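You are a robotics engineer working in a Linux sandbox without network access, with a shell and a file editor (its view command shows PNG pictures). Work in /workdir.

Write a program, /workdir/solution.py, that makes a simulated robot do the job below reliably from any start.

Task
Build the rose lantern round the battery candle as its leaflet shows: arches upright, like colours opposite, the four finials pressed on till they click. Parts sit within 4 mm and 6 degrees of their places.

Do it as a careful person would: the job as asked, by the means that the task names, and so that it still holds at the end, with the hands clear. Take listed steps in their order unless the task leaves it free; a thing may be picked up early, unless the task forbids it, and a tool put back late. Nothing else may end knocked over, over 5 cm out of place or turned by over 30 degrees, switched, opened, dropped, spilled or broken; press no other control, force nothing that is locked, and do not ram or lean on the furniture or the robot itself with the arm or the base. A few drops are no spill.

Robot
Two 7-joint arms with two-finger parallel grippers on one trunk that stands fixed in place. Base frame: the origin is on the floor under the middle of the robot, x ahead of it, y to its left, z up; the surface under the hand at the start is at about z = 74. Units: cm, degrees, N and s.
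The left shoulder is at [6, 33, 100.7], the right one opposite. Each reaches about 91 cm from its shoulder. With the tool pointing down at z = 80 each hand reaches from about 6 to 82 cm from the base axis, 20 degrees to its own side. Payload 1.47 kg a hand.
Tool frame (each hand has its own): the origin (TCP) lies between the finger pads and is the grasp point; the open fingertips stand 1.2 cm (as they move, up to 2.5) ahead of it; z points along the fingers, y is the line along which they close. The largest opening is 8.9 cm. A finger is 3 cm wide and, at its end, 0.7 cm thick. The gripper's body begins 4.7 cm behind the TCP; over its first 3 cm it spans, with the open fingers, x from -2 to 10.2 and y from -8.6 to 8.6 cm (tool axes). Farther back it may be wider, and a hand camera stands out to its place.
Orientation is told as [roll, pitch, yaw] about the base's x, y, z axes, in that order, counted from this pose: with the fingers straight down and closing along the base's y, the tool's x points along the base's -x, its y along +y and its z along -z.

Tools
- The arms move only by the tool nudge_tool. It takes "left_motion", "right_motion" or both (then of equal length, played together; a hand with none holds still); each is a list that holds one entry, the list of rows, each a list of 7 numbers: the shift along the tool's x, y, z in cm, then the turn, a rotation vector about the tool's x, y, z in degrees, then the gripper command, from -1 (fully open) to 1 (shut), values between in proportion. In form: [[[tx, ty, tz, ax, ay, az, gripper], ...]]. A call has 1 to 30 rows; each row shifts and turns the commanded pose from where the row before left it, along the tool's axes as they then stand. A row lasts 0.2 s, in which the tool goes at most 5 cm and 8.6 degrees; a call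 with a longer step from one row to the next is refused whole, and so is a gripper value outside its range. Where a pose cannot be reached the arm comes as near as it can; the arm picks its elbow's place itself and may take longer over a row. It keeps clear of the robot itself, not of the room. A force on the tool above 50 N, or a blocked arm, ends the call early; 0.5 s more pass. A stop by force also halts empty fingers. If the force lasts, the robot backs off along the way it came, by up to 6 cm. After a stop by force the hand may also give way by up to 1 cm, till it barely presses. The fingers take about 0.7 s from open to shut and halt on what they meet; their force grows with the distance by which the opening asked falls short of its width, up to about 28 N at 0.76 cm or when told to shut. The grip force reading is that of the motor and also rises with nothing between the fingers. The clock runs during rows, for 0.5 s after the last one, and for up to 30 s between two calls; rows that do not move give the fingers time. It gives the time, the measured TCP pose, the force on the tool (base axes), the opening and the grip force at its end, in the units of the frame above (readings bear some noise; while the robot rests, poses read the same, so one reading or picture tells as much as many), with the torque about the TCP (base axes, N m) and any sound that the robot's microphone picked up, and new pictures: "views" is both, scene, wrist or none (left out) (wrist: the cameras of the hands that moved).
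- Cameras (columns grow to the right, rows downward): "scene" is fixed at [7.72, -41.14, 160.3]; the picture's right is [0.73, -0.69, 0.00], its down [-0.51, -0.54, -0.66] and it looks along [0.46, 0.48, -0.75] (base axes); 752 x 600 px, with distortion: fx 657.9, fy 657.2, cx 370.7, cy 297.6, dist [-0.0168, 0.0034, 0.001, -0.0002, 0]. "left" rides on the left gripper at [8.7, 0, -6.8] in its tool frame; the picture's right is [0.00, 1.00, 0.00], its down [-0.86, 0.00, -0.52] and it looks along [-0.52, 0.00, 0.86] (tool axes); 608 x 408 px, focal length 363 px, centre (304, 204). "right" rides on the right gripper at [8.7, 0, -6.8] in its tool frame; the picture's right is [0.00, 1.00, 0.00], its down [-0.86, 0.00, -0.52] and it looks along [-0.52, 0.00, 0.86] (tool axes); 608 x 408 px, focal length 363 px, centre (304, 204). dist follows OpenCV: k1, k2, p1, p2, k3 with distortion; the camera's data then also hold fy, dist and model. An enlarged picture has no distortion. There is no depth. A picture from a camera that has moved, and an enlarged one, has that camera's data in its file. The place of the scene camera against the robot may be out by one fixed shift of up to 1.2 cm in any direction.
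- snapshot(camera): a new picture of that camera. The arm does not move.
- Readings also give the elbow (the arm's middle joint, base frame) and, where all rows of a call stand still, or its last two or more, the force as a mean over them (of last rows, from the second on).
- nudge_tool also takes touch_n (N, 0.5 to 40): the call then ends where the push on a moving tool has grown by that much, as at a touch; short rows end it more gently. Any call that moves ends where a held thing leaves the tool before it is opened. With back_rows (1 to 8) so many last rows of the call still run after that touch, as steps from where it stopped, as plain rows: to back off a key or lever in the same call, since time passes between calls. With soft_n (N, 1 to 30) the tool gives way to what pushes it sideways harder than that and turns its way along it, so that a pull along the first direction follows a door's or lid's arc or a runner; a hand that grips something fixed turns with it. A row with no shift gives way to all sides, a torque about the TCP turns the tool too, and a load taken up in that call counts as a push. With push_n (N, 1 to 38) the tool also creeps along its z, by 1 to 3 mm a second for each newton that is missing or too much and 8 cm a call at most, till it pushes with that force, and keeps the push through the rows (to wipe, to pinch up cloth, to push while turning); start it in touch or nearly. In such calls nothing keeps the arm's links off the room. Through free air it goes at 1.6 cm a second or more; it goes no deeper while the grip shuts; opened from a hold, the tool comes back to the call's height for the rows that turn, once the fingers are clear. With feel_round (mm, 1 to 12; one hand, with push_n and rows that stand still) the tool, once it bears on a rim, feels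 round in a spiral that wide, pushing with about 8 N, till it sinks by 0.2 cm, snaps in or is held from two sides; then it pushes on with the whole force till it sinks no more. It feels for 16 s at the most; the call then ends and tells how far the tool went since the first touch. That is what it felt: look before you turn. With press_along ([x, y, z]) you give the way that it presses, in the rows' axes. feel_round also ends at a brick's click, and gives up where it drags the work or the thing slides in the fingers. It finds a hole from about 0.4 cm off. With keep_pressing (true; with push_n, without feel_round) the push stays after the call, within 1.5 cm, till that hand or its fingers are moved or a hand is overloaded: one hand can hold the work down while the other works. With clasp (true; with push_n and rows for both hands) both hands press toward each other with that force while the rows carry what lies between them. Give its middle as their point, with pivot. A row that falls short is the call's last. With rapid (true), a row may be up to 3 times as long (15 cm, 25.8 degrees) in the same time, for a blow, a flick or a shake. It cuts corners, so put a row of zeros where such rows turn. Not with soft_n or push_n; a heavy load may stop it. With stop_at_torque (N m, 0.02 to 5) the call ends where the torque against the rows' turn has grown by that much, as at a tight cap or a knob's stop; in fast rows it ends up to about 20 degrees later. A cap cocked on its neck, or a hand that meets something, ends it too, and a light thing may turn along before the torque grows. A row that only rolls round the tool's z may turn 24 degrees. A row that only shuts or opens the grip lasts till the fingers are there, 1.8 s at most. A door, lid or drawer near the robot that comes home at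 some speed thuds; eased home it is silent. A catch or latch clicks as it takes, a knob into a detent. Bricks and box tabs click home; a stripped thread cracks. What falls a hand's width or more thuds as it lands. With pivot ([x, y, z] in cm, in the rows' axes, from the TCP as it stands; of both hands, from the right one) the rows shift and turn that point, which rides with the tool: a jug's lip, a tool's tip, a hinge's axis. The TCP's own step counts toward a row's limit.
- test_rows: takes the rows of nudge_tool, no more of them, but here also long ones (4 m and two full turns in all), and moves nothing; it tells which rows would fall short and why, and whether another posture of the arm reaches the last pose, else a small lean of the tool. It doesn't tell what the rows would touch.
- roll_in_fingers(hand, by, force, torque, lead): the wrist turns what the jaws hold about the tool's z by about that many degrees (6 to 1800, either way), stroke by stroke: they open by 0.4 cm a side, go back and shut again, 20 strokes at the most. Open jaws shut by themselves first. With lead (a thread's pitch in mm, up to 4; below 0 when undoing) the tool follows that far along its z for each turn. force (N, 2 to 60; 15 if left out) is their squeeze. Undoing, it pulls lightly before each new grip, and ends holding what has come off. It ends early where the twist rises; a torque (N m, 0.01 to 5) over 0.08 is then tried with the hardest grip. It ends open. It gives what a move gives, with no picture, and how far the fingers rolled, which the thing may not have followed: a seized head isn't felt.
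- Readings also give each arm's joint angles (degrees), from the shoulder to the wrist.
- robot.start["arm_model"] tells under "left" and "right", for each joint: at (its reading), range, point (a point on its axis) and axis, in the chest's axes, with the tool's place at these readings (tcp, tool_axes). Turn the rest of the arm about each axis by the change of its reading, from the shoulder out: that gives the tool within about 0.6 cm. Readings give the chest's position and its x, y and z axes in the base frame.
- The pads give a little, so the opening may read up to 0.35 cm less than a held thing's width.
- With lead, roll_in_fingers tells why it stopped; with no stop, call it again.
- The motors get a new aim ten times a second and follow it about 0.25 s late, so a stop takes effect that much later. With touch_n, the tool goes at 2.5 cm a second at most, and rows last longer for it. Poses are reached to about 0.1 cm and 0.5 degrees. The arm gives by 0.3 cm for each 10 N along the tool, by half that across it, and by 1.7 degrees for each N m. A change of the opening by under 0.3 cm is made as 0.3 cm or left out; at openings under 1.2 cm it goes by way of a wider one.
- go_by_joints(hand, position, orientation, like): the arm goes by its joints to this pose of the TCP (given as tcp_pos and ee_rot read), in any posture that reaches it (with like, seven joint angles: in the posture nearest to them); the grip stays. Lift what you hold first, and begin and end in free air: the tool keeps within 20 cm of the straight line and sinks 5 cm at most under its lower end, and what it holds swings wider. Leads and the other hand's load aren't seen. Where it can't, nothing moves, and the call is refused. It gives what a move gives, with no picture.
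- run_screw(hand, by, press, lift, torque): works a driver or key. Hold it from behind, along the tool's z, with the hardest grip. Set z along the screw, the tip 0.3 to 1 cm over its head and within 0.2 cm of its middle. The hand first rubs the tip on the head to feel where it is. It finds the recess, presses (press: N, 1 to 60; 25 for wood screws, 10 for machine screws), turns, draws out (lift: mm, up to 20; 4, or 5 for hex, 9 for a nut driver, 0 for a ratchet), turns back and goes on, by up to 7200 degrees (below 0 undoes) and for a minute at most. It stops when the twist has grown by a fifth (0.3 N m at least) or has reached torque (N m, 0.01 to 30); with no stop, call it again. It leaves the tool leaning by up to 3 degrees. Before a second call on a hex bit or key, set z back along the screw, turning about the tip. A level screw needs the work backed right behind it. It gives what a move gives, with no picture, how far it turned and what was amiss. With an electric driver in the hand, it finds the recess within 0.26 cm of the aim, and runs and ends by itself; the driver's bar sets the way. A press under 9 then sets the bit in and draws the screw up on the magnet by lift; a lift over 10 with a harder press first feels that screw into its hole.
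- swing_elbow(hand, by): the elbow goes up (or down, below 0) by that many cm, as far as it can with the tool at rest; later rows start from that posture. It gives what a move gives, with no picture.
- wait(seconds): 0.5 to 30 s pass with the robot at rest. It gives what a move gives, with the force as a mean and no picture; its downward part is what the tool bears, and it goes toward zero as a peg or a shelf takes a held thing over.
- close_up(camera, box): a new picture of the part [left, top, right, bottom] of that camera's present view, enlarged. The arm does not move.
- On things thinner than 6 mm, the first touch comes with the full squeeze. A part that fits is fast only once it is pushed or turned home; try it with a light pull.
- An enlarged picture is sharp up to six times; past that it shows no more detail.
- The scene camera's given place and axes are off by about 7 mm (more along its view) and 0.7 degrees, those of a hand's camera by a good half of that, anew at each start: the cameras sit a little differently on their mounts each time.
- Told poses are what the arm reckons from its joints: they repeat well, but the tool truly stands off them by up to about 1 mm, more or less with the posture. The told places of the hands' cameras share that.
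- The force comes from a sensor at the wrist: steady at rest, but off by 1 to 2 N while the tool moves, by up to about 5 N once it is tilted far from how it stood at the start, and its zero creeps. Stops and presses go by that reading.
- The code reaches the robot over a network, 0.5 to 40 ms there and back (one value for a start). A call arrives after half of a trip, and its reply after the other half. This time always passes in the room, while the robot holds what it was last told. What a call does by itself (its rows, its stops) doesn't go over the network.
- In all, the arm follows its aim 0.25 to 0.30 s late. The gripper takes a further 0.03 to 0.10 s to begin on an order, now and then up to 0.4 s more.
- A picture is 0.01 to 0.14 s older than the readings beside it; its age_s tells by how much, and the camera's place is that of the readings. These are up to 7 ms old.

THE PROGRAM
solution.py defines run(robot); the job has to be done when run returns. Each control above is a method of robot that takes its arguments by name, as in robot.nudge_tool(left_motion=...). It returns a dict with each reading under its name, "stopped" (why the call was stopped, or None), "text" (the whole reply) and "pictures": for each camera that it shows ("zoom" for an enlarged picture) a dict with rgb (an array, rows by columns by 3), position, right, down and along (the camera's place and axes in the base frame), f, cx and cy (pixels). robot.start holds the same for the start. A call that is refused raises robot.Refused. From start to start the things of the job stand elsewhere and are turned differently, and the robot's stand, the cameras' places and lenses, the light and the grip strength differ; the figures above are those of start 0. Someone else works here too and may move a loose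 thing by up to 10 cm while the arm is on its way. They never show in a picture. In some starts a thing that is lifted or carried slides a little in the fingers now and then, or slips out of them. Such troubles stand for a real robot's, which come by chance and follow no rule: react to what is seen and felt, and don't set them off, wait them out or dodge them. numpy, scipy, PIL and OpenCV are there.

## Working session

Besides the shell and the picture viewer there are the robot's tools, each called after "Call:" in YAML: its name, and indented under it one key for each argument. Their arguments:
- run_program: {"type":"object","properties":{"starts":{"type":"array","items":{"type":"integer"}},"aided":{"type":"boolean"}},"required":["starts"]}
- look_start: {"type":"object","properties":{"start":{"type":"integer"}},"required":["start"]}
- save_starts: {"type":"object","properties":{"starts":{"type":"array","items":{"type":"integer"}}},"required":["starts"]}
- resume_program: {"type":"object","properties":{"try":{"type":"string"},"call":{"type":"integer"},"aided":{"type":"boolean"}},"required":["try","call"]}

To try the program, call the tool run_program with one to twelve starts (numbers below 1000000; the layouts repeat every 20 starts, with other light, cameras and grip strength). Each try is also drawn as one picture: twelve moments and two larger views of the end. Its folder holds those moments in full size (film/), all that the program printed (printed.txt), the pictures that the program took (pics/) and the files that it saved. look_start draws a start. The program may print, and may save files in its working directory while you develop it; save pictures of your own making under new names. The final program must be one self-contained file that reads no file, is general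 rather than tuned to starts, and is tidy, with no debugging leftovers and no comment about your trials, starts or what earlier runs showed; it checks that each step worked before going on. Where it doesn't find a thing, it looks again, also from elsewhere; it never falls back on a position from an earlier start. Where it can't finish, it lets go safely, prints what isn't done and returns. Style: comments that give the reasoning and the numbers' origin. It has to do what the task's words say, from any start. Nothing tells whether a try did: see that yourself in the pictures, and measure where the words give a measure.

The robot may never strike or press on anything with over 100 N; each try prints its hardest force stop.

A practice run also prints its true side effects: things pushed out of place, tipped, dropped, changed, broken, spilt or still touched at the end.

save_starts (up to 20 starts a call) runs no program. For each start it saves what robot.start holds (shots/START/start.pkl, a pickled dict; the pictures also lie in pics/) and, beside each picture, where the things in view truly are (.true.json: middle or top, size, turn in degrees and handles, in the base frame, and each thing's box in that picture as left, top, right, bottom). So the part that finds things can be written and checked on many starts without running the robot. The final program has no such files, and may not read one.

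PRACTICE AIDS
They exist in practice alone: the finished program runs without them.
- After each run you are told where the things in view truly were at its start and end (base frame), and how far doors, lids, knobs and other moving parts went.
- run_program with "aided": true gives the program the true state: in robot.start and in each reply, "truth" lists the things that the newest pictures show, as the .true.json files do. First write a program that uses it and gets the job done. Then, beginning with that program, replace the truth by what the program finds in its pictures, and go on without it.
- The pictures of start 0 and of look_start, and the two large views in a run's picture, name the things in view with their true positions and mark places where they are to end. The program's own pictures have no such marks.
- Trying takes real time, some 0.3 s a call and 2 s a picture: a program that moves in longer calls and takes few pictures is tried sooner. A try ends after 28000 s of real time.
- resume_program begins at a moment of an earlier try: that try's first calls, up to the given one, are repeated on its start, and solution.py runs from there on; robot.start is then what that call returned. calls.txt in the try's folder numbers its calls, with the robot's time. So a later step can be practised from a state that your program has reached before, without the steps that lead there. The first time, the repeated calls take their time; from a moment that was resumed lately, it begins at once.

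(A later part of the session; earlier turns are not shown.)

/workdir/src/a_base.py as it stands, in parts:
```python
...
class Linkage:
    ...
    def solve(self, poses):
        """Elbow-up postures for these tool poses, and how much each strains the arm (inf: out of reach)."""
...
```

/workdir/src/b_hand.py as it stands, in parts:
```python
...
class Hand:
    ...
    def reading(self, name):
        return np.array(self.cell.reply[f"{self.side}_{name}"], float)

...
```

```bash
cd /workdir && cat src/b_hand.py src/t_survey.py dev/hook.py
```

```text
# ---------------------------------------------------------------- the hands

class Hand:
    """One arm with its gripper and camera."""

    def __init__(self, cell, side):
        self.cell, self.robot, self.side = cell, cell.robot, side
        self.sign = 1 if side == "left" else -1
        self.arm = Linkage(self.robot.start, side)
        self.aim = self.pose            # rows count from the commanded pose, which no reading tells
        self.asked = FULL_OPEN
        self.mount = np.zeros(6)        # how the camera sits off its told place and axes
        self.load, self.hold = None, None    # the held part, and its pose in the tool frame

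    def reading(self, name):
        return np.array(self.cell.reply[f"{self.side}_{name}"], float)

    @property
    def pose(self):
        return Pose(self.reading("tcp_pos"),
                    Rotation.from_euler("xyz", self.reading("ee_rot"), degrees=True).as_matrix() @ DOWN)

    @property
    def opening(self):
        return float(self.reading("gripper_width"))

    @property
    def other(self):
        return next(hand for hand in self.cell.hands if hand is not self)

    def rows(self, poses):
        steps = [a.inverse() @ b for a, b in zip([self.aim] + poses, poses)]
        grip = float(np.clip(1 - 2 * self.asked / FULL_OPEN, -1, 1))
        return {f"{self.side}_motion": [[[*map(float, s.p), *map(float, np.degrees(to_rotvec(s.R))), grip]
                                         for s in steps]]}

    def can_follow(self, poses):
        few = [poses[i] for i in np.unique(np.linspace(0, len(poses) - 1, 30).round().astype(int))]
        try:
            return "every row is in reach" in self.robot.test_rows(**self.rows(few))["text"]
        except self.robot.Refused:
            return False

    def follow(self, poses, **options):
        """Runs through the poses; true if a touch ended it."""
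        for i in range(0, len(poses), 30):
            part = poses[i:i + 30]
            reply = self.cell.note(self.robot.nudge_tool(**self.rows(part), **options))
            now, goal = self.pose, part[-1]
            short = np.linalg.norm(now.p - goal.p) > 0.6 or angle_of(now.R.T @ goal.R) > 2.5
            if reply["stopped"] or short:
                self.aim = now
                self.check_load(reply["stopped"])
                if reply["stopped"] and "touch_n" in options:
                    return True
                raise Trouble(f"the {self.side} hand didn't get there ({reply['stopped'] or 'out of reach'})")
            # Poses are met to about 0.3 mm; leaning the belief toward the reading wears off any fixed offset.
            self.aim = Pose(goal.p + 0.4 * (now.p - goal.p), goal.R @ from_rotvec(0.4 * to_rotvec(goal.R.T @ now.R)))
        self.check_load(None)
        return False

    def check_load(self, stopped):
        if self.load and (self.opening < 0.4 * self.load.shape.grip or "left the" in (stopped or "")):
            part, self.load = self.load, None
            part.pose = None
            raise Dropped(f"the {part.name} slipped out of the fingers")

    def go(self, goal, step=2.0, **options):
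        return self.follow(between(self.aim, goal, step), **options)

    def shift(self, by, step=2.0, **options):
        return self.go(self.aim.moved(by), step, **options)

    def grip(self, opening):
        if abs(opening - self.asked) > 0.05:
            self.asked = opening
            self.cell.note(self.robot.nudge_tool(**self.rows([self.aim])))

    def balls(self, opening=None):
        """The hand and what it holds."""
        balls = hand_balls(self.opening if opening is None else opening)
        return np.vstack([balls, self.load.shape.balls_at(self.hold)]) if self.load else balls

    def whole_arm(self):
        q = np.radians(self.reading("joint angles"))[None]
        return np.vstack([self.arm.balls(q)[0], carried(self.balls(), [self.pose])[0]])

    def gap_to_other(self, poses, q):
        mine = np.concatenate([self.arm.balls(q), carried(hand_balls(FULL_OPEN)[::3], poses)], 1)
        theirs = self.other.whole_arm()
        gaps = np.linalg.norm(mine[:, :, None, :3] - theirs[:, :3], axis=-1) - mine[:, :, None, 3] - theirs[:, 3]
        return gaps.min((1, 2))

    def routes(self, goal):
        """Ways to the goal, the plainest first: straight; up, across and down; and by way of a nearer point."""
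        now = self.aim
        # Turn the way that keeps the last joint inside its range.
        q = np.degrees(self.arm.solve([goal])[0][0]) - self.reading("joint angles")
        expected = self.arm.sense * (q[0] + q[2] - q[6])
        swing = expected + wrap(goal.yaw - now.yaw - expected)
        yield between(now, goal, 3, swing)
        for radius, height in itertools.product((None, 52, 42), (0, 88, 93, 97, 101, 104, 108)):
            if height and height < min(now.p[2], goal.p[2]) + 1:
                continue
            ends = [t.at_height(max(t.p[2], height)) for t in (now, goal)]
            if radius:
                out = [t.p[:2] - self.arm.shoulder[:2] for t in ends]
                near = [t.moved(np.r_[unit(d) * min(radius - np.linalg.norm(d), 0), 0]) for t, d in zip(ends, out)]
                ends = [ends[0], *near, ends[1]]
            stops, path = [now, *ends, goal], []
            for i, (a, b) in enumerate(zip(stops, stops[1:])):
                if i == len(stops) // 2 - 1:
                    path += between(a, b, 3, swing) + [b]    # a still row keeps the corner sharp
                elif np.linalg.norm(a.p - b.p) > 0.01:
                    path += between(a, b, 3) + [b]
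            yield path

    def travel(self, goal, margin=1.5):
        """Goes to the goal through free air, clear of all that is known to stand about."""
        boxes, balls = self.cell.obstacles(self.load), self.balls()
        margin = min(margin, clearance(carried(balls, [self.aim, goal]), boxes).min() - 0.1)
        for _ in range(2):
            for path in self.routes(goal):
                fine = [t for a, b in zip([self.aim] + path, path) for t in between(a, b, 1.1)]
                if clearance(carried(balls, fine), boxes).min() < margin:
                    continue
                q, strain = self.arm.solve(path)
                if np.isfinite(strain).all() and clearance(self.arm.balls(q), boxes).min() > 1 \
                        and self.can_follow(path):
                    self.follow(path + [goal])
                    return
            self.raise_elbow()
        raise Trouble(f"the {self.side} hand has no free way")

    def raise_elbow(self):
        """The arm lets its elbow drift; with the elbow up it is in the posture that the plans assume."""
        self.cell.note(self.robot.swing_elbow(hand=self.side, by=20))
        self.aim = self.pose

    def rest_pose(self):
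        return Pose([33, 42 * self.sign, 104], tool_axes(180 + 20 * self.sign))

    def rest(self):
        """Out of the other arm's way, on its own side."""
        if np.linalg.norm(self.aim.p - self.rest_pose().p) > 1:
            self.travel(self.rest_pose())
            if abs(self.reading("joint angles")[2]) > 12 and not self.load:
                self.untwist()

    def untwist(self):
        goal = self.rest_pose()
        self.cell.note(self.robot.go_by_joints(
            hand=self.side, position=goal.p.tolist(), like=np.degrees(self.arm.solve([goal])[0][0]).tolist(),
            orientation=Rotation.from_matrix(goal.R @ DOWN).as_euler("xyz", degrees=True).tolist()))
        self.aim = goal if np.linalg.norm(self.pose.p - goal.p) < 0.3 else self.pose

    def look(self, points=None, most=5.0):
        """A picture, enlarged round these points as far as they all fit in."""
        tool = self.pose
        if points is None:
            return View(self.robot.snapshot(camera=self.side)["pictures"][self.side], self)
        seen = (tool @ Pose(CAMERA_AT, CAMERA_AXES)).inverse().at(points)
        uv = np.clip(FOCAL * seen[:, :2] / np.maximum(seen[:, 2:], 1), -HALF_PICTURE, HALF_PICTURE)
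        share = np.clip(((np.ptp(uv, axis=0) / 2 + 14) / HALF_PICTURE).max(), 1 / most, 1)    # 14 px: mount's error
        if share > 0.92:
            return self.look()
        middle = HALF_PICTURE + np.clip((uv.min(0) + uv.max(0)) / 2, (share - 1) * HALF_PICTURE,
                                        (1 - share) * HALF_PICTURE)
        box = np.r_[middle - share * HALF_PICTURE, middle + share * HALF_PICTURE].round().astype(int).tolist()
        return View(self.robot.close_up(camera=self.side, box=box)["pictures"]["zoom"], self)


class View:
    def __init__(s,pic,hand): pass
class Cell:
    def __init__(s,robot):
        s.robot=robot; s.reply=robot.start; s.hands=[]; s.hands+= [Hand(s,'left'),Hand(s,'right')]
    def note(s,r): s.reply=r; return r
    def obstacles(s,but=None):
        return [(Pose([45,0,70]),np.array([30,100,20.])),(Pose([90,0,70]),np.array([15,100,32.]))]
def run(robot):
    c=Cell(robot)
    for h in c.hands:
        h.go(h.aim.at_height(max(h.aim.p[2],104)),3); h.go(Pose([min(h.aim.p[0],40),h.aim.p[1],106],h.aim.R),3)
    for h in sorted(c.hands,key=lambda h:-abs(h.aim.p[1])): h.untwist()
    for h in c.hands:
        s=h.sign
        for x,y,yaw,tilt in ((42,24,180,15),(57,27,180,38),(54,3,180-25*s,35),(40,14,5*s,8)):
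            h.travel(Pose([x,y*s,104],tool_axes(yaw,tilt))); h.look()
            print(h.side,h.reading('joint angles'),np.degrees(h.arm.solve([h.aim])[0][0]).round())
        h.rest()


# ======== DEV ONLY ========
import pickle as _pk, traceback as _tb
class _Rec:
    def __init__(s,r):
        s._r=r; s.start=r.start; s.Refused=r.Refused; s.log=[('start',{},s._strip(r.start))]
    def _strip(s,o):
        o=dict(o); o['pictures']={k:{a:b for a,b in v.items() if a!='rgb'} for k,v in o.get('pictures',{}).items()}; return o
    def __getattr__(s,n):
        def f(**kw):
            try: o=getattr(s._r,n)(**kw)
            except s._r.Refused as e:
                s.log.append((n,kw,str(e))); print('   REFUSED',n,e); raise
            s.log.append((n,kw,s._strip(o)))
            if n=='test_rows' and 'every row' not in o['text']: print('   [%d] test:'%(len(s.log)-1),o['text'][:200].replace('\n',' | '))
            extra={a:b for a,b in o.items() if not a.startswith(('left_','right_','chest','time_s','text','pictures','truth','stopped','every row','left joints','right joints'))}
            if n not in('test_rows','snapshot','close_up') and (o['stopped'] or extra): print('   [%d] t=%s'%(len(s.log)-1,o.get('time_s')),n,o['stopped'],extra)
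            return o
        return f
_run=run
def run(robot):
    r=robot if hasattr(robot,'replay') else _Rec(robot)
    globals()['_R']=r
    try: _run(r)
    except Exception:
        if hasattr(robot,'replay'): raise
        _tb.print_exc(); print(_tb.format_exc())
    finally:
        if not hasattr(robot,'replay'): _pk.dump(r.log,open('rec.pkl','wb'))
```

```bash
cd /workdir && cat dev/vis0.py; cat dev/mont.py; ls runs/007_start9/pics; cat shots/9/pics/000_scene.true.json | head -80
```

```text
import numpy as np, cv2
from scipy.spatial.transform import Rotation as Rot
from scipy import ndimage as ndi
def turn(v): return Rot.from_rotvec(v).as_matrix()
def rz(d): return turn([0,0,np.radians(d)])
def unit(v): return v/np.maximum(np.linalg.norm(v,axis=-1,keepdims=True),1e-9)
class Shape:
    def __init__(s): s.P=[];s.T=[];s.G=[];s.boxes=[]
    def line(s,a,b,g='',step=.4,trim=.12):
        a,b=np.array(a,float),np.array(b,float); L=np.linalg.norm(b-a); t=(b-a)/L
        for u in np.linspace(trim,L-trim,max(2,int(L/step)+1)): s.P.append(a+u*t); s.T.append(t); s.G.append(g)
    def square(s,x,y,z,h,g='',step=.4):
        c=[(x+h,y+h,z),(x-h,y+h,z),(x-h,y-h,z),(x+h,y-h,z)]
        for i in range(4): s.line(c[i-1],c[i],g,step)
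    def ring(s,x,y,z,r,g='',n=24):
        for a in np.arange(n)*2*np.pi/n: s.P.append([x+r*np.cos(a),y+r*np.sin(a),z]); s.T.append([-np.sin(a),np.cos(a),0]); s.G.append(g)
    def done(s): s.P,s.T,s.G=np.array(s.P),np.array(s.T),np.array(s.G); return s
class Body:
    def __init__(s,shape,t,R,sig): s.shape=shape; s.t=np.array(t,float); s.R=R; s.sig=np.r_[sig[:3],np.radians(sig[3:])]; s.d=np.zeros(6)
class View:
    def __init__(s,pic,fix=None):
        U,_,V=np.linalg.svd(np.stack([pic['right'],pic['down'],pic['along']],1)); s.R0=U@V; s.t0=np.array(pic['position'])
        s.f=pic['f']; s.c=np.array([pic['cx'],pic['cy']])-.5; s.img=pic['rgb'].astype(np.float32); s.fix=np.zeros(6) if fix is None else fix; s.own=np.zeros(6)
    @property
    def R(s): return s.R0@turn((s.fix+s.own)[3:])
    @property
    def t(s): return s.t0+s.R0@(s.fix+s.own)[:3]
    def px(s,P):
        C=(P-s.t)@s.R; return s.c+s.f*C[...,:2]/C[...,2:]
    def on(s,uv,z):
        d=np.r_[(np.array(uv)-s.c)/s.f,1]@s.R.T; return s.t+d*(z-s.t[2])/d[2]
def hidden(eye,P,bodies):
    h=np.zeros(len(P),bool)
    for b in bodies:
        o=(eye-b.t)@b.R; d=(P-eye)@b.R; d=np.where(np.abs(d)<1e-9,1e-9,d)
        for c,hf in b.shape.boxes:
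            t1=(np.array(c)-np.array(hf)+.02-o)/d; t2=(np.array(c)+np.array(hf)-.02-o)/d
            n=np.minimum(t1,t2).max(1); f=np.maximum(t1,t2).min(1)
            h|=(n<f)&(n<1)&(f>0)
    return h
def measure(v,b,bodies,rng):
    P=b.shape.P@b.R.T+b.t; T=b.shape.T@b.R.T
    uv=v.px(P); ok=~hidden(v.t,P,bodies)&(uv>6).all(1)&(uv<np.array(v.img.shape[1::-1])-7).all(1)
    if 'mask' in dir(v): ok&=~v.mask[np.clip(uv[:,1].astype(int),0,407),np.clip(uv[:,0].astype(int),0,607)]
    P,T,uv=P[ok],T[ok],uv[ok]
    tg=unit(v.px(P+.01*T)-uv); n=np.stack([tg[:,1],-tg[:,0]],1)
    d=np.arange(-rng-3,rng+3.01,.5)
    prof=0
    for a in (-2,-1,0,1,2):
        m=(uv[:,None]+d[None,:,None]*n[:,None]+a*tg[:,None]).astype(np.float32)
        prof=prof+cv2.remap(v.img,m[...,0],m[...,1],cv2.INTER_LINEAR,borderMode=cv2.BORDER_REPLICATE)/5
    g=np.linalg.norm(ndi.gaussian_filter1d(prof,1.5,axis=1,order=1),axis=2)*2
    w=g*(np.abs(d)<=rng)*np.exp(-.5*(d/rng)**2); k=np.clip(w.argmax(1),1,len(d)-2); i=np.arange(len(k))
    y0,y1,y2=g[i,k-1],g[i,k],g[i,k+1]; r=d[k]+.5*np.clip(.5*(y0-y2)/np.minimum(y0-2*y1+y2,-1e-6),-1,1)
    C=(P-v.t)@v.R; gc=np.c_[n*v.f/C[:,2:],-(n*C[:,:2]).sum(1)*v.f/C[:,2]**2]
    gb=gc@v.R.T@b.R; Jb=np.c_[gb,np.cross((P-b.t)@b.R,gb)]; Jc=-np.c_[gc,np.cross(C,gc)]
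    return dict(r=r,s=y1,Jb=Jb,Jc=Jc,uv=uv,n=n,G=b.shape.G[ok],scale=np.linalg.norm(gc,axis=1),sign=np.sign(np.einsum('ij,ij->i',gb,np.cross(b.shape.T[ok],[0,0,1]))))
def fit(views,bodies,mounts=(),own=(.03,.05),rngs=(12,8,5,3,2,2),others=()):
    nb=len(bodies); nm=len(mounts); N=6*(nb+nm+len(views))
    for rng in rngs:
        sig=np.concatenate([b.sig for b in bodies]+[[.4]*3+[.008]*3]*nm+[[own[0]]*3+[np.radians(own[1])]*3]*len(views))
        x0=np.concatenate([b.d for b in bodies]+list(mounts)+[v.own for v in views])
        Js=[];rs=[];ss=[];M=[]
        for vi,v in enumerate(views):
            for bi,b in enumerate(bodies):
                m=measure(v,b,list(bodies)+list(others),rng); M.append(m); J=np.zeros((len(m['r']),N)); J[:,6*bi:6*bi+6]=m['Jb']
                for mi,mt in enumerate(mounts):
                    if v.fix is mt: J[:,6*(nb+mi):6*(nb+mi)+6]=m['Jc']
                J[:,6*(nb+nm+vi):6*(nb+nm+vi)+6]=m['Jc']; Js.append(J); rs.append(m['r']); ss.append(m['s'])
        J=np.vstack(Js); r=np.concatenate(rs); s=np.concatenate(ss); x=np.zeros(N)
        for c in (rng,rng/2,rng/3,max(rng/4,.5)):
            w=(s>3)/(1+((r-J@x)/c)**2)**2/.5**2
            x=np.linalg.solve(J.T@(J*w[:,None])+np.diag(sig**-2),J.T@(w*r)-x0*sig**-2)
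        for bi,b in enumerate(bodies):
            e=x[6*bi:6*bi+6]; b.t=b.t+b.R@e[:3]; b.R=b.R@turn(e[3:]); b.d+=e
        for mi,mt in enumerate(mounts): mt+=x[6*(nb+mi):6*(nb+mi)+6]
        for vi,v in enumerate(views): v.own+=x[6*(nb+nm+vi):6*(nb+nm+vi)+6]
    return M
CORN=[(4.5,4.5),(-4.5,4.5),(-4.5,-4.5),(4.5,-4.5)]
def plinth():
    s=Shape(); s.square(0,0,0,6.5,'outer'); s.square(0,0,-2.4,6.5,'foot'); s.ring(0,0,0,2.0,'recess')
    for x,y in CORN: s.square(x,y,0,.9,'socket',.25)
    s.boxes=[((0,0,-1.2),(6.5,6.5,1.2))]; return s.done()
def crown():
    s=Shape(); s.square(0,0,0,6,'outer'); s.square(0,0,0,3.3,'window')
    for x,y in CORN: s.ring(x,y,0,.42,'hole',16)
    return s.done()
def report(M):
    G=np.concatenate([m['G'] for m in M]); r=np.concatenate([m['r']/m['scale']*m['sign'] for m in M]); s=np.concatenate([m['s'] for m in M])
    for g in set(G): k=(G==g)&(s>4); print(g,k.sum(),'median %.3f'%np.median(r[k]),'mad %.3f'%np.median(np.abs(r[k]-np.median(r[k]))))
import sys
from PIL import Image, ImageDraw
def mont(out,files,cols=2,scale=1.0):
    ims=[Image.open(f).convert('RGB') for f in files]
    ims=[i.resize((int(i.width*scale),int(i.height*scale)),Image.LANCZOS) for i in ims]
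    w=max(i.width for i in ims);h=max(i.height for i in ims)
    rows=(len(ims)+cols-1)//cols
    W=Image.new('RGB',(w*cols,h*rows))
    for k,i in enumerate(ims):
        W.paste(i,(w*(k%cols),h*(k//cols)))
        ImageDraw.Draw(W).text((w*(k%cols)+3,h*(k//cols)+3),files[k][-28:],fill=(255,255,0))
    W.save(out)
if __name__=='__main__':
    mont(sys.argv[1],sys.argv[4:],int(sys.argv[2]),float(sys.argv[3]))
000_left.json
000_left.png
000_right.json
000_right.png
000_scene.json
000_scene.png
011_left.json
011_left.png
014_left.json
014_left.png
017_left.json
017_left.png
021_left.json
021_left.png
028_right.json
028_right.png
032_right.json
032_right.png
035_right.json
035_right.png
039_right.json
039_right.png
{"time_s": 0.0, "things": [{"name": "lantern plinth", "centre": [70.1, -14.1, 75.2], "size": [13.0, 13.0, 2.4], "yaw": 78.0, "tilt": 0, "foot_top_z": [74.0, 76.4], "box": [283, 283, 400, 376]}, {"name": "grooved post", "centre": [60.0, 2.0, 81.3], "size": [1.6, 1.6, 13.4], "yaw": -90.0, "tilt": 0, "foot_top_z": [74.6, 88.0], "box": [310, 362, 330, 429]}, {"name": "red window panel", "centre": [60.2, 12.0, 79.5], "size": [8.0, 0.2, 9.9], "yaw": -90.0, "tilt": 2, "foot_top_z": [74.6, 84.5], "box": [238, 408, 292, 491]}, {"name": "grooved post", "centre": [65.0, 2.0, 81.3], "size": [1.6, 1.6, 13.4], "yaw": -90.0, "tilt": 0, "foot_top_z": [74.6, 88.0], "box": [282, 344, 302, 411]}, {"name": "green window panel", "centre": [65.2, 12.0, 79.5], "size": [8.0, 0.2, 9.9], "yaw": -90.0, "tilt": 2, "foot_top_z": [74.6, 84.5], "box": [210, 389, 264, 471]}, {"name": "grooved post", "centre": [70.0, 2.0, 81.3], "size": [1.6, 1.6, 13.4], "yaw": -90.0, "tilt": 0, "foot_top_z": [74.6, 88.0], "box": [255, 327, 277, 393]}, {"name": "red window panel", "centre": [70.2, 12.0, 79.5], "size":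 [8.0, 0.2, 9.9], "yaw": -90.0, "tilt": 2, "foot_top_z": [74.6, 84.5], "box": [183, 370, 238, 450]}, {"name": "grooved post", "centre": [75.0, 2.0, 81.3], "size": [1.6, 1.6, 13.4], "yaw": -90.0, "tilt": 0, "foot_top_z": [74.6, 88.0], "box": [229, 311, 252, 376]}, {"name": "green window panel", "centre": [75.2, 12.0, 79.5], "size": [8.0, 0.2, 9.9], "yaw": -90.0, "tilt": 2, "foot_top_z": [74.6, 84.5], "box": [157, 353, 211, 431]}, {"name": "lantern crown", "centre": [72.0, -31.8, 75.6], "size": [12.0, 12.0, 0.8], "yaw": -90.0, "tilt": 0, "foot_top_z": [75.2, 76.0], "box": [351, 230, 450, 299]}, {"name": "battery candle", "centre": [78.3, -44.6, 76.3], "size": [3.8, 3.8, 3.8], "yaw": -147.0, "tilt": 0, "foot_top_z": [74.4, 78.2], "box": [405, 202, 427, 225]}, {"name": "finial", "centre": [63.3, -26.2, 75.2], "size": [1.7, 1.7, 2.5], "yaw": -125.0, "tilt": 90, "foot_top_z": [74.4, 76.1], "box": [413, 299, 430, 312]}, {"name": "finial", "centre": [73.0, -42.8, 75.2], "size": [1.7, 1.7, 2.5], "yaw": 15.0, "tilt": 90, "foot_top_z": [74.4, 76.1], "box": [427, 225, 441, 238]}, {"name": "finial", "centre": [65.6, -45.0, 75.2], "size": [1.7, 1.7, 2.5], "yaw": 46.0, "tilt": 90, "foot_top_z": [74.4, 76.1], "box": [468, 236, 483, 248]}, {"name": "finial", "centre": [64.5, -41.6, 75.2], "size": [1.7, 1.7, 2.5], "yaw": 26.0, "tilt": 90, "foot_top_z": [74.4, 76.1], "box": [464, 248, 478, 262]}, {"name": "lantern parts tray", "centre": [68.0, -35.3, 74.6], "size": [23.0, 25.0, 1.2], "yaw": -90.0, "tilt": 0, "foot_top_z": [74.0, 75.2], "box": [334, 211, 529, 339]}]}
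```

```bash
cd /workdir && python dev/mont.py tmp/a.png 3 0.9 runs/007_start9/pics/000_scene.png runs/007_start9/pics/0[1-3]*_left.png runs/007_start9/pics/0[1-3]*_right.png && cat runs/007_start9/printed.txt
```

```text
left [ -4.8 -34.4  17.  138.9   8.1  59.8   7.6] [ 15. -33.   1. 139.  -4.  59.  18.]
left [-11.4 -16.6  18.5 137.3   0.6  20.9   7.3] [  4. -16.   3. 137. -10.  21.  15.]
left [-1.000e-01 -5.700e+00  3.250e+01  1.248e+02 -4.800e+00  2.520e+01
  1.210e+01] [ 32.  -5.   1. 125. -10.  26.  16.]
left [  12.7  -12.1   12.4  116.4    6.8   82.4 -151.7] [  27.  -12.   -0.  116.    4.   82. -149.]
right [ -4.2 -34.5  16.6 139.1   7.6  59.4   7.9] [ 15. -33.   1. 139.  -4.  59.  18.]
right [-10.6 -16.6  17.8 137.6   0.6  20.5   7.6] [  4. -16.   3. 137. -10.  21.  15.]
right [  0.7  -5.7  31.5 124.9  -4.   25.1  11. ] [ 32.  -5.   1. 125. -10.  26.  15.]
right [  13.3  -11.8   12.1  116.1    6.6   82.6 -151.5] [  27.  -12.   -0.  116.    4.   82. -149.]
```

View /workdir/tmp/a.png

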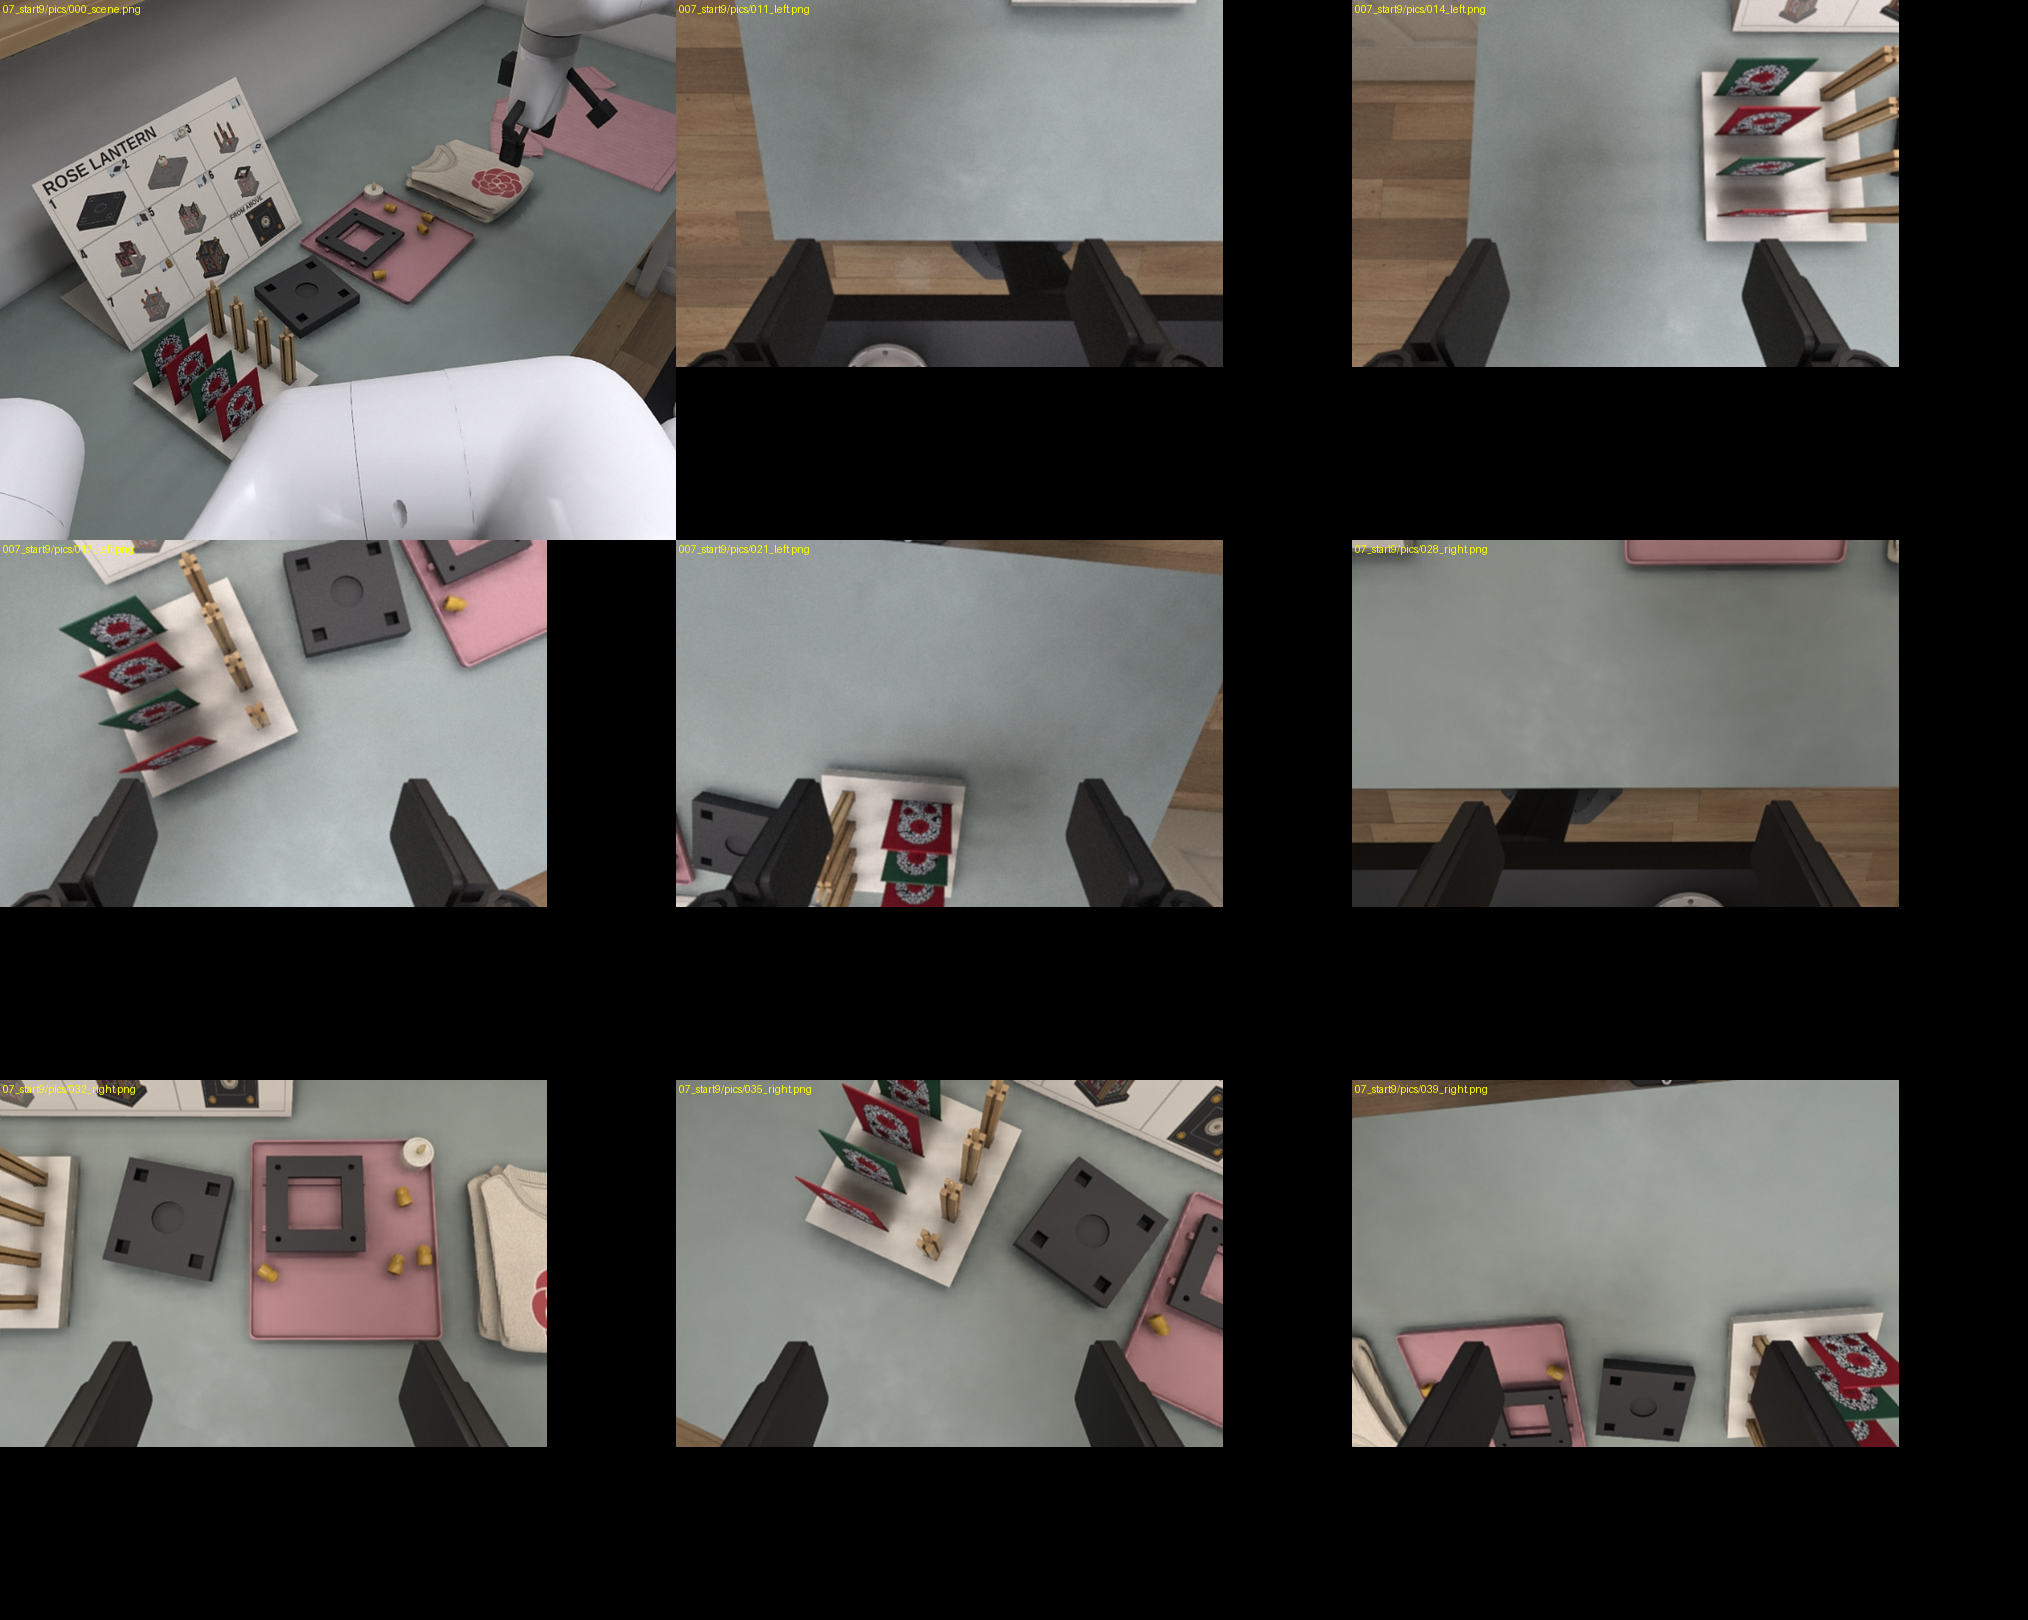

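```bash
cd /workdir && python - <<'E'
s=open('src/t_survey.py').read()
s=s.replace("((42,24,180,15),(57,27,180,38),(54,3,180-25*s,35),(40,14,5*s,8))","((46,29,180,27),(58,25,180,40),(51,3,180-25*s,33))")
s=s.replace("            print(h.side,h.reading('joint angles'),np.degrees(h.arm.solve([h.aim])[0][0]).round())\n","")
open('src/t_survey.py','w').write(s)
E
cat src/a_base.py src/b_hand.py src/t_survey.py dev/hook.py > solution.py
```

```text
(no output)
```

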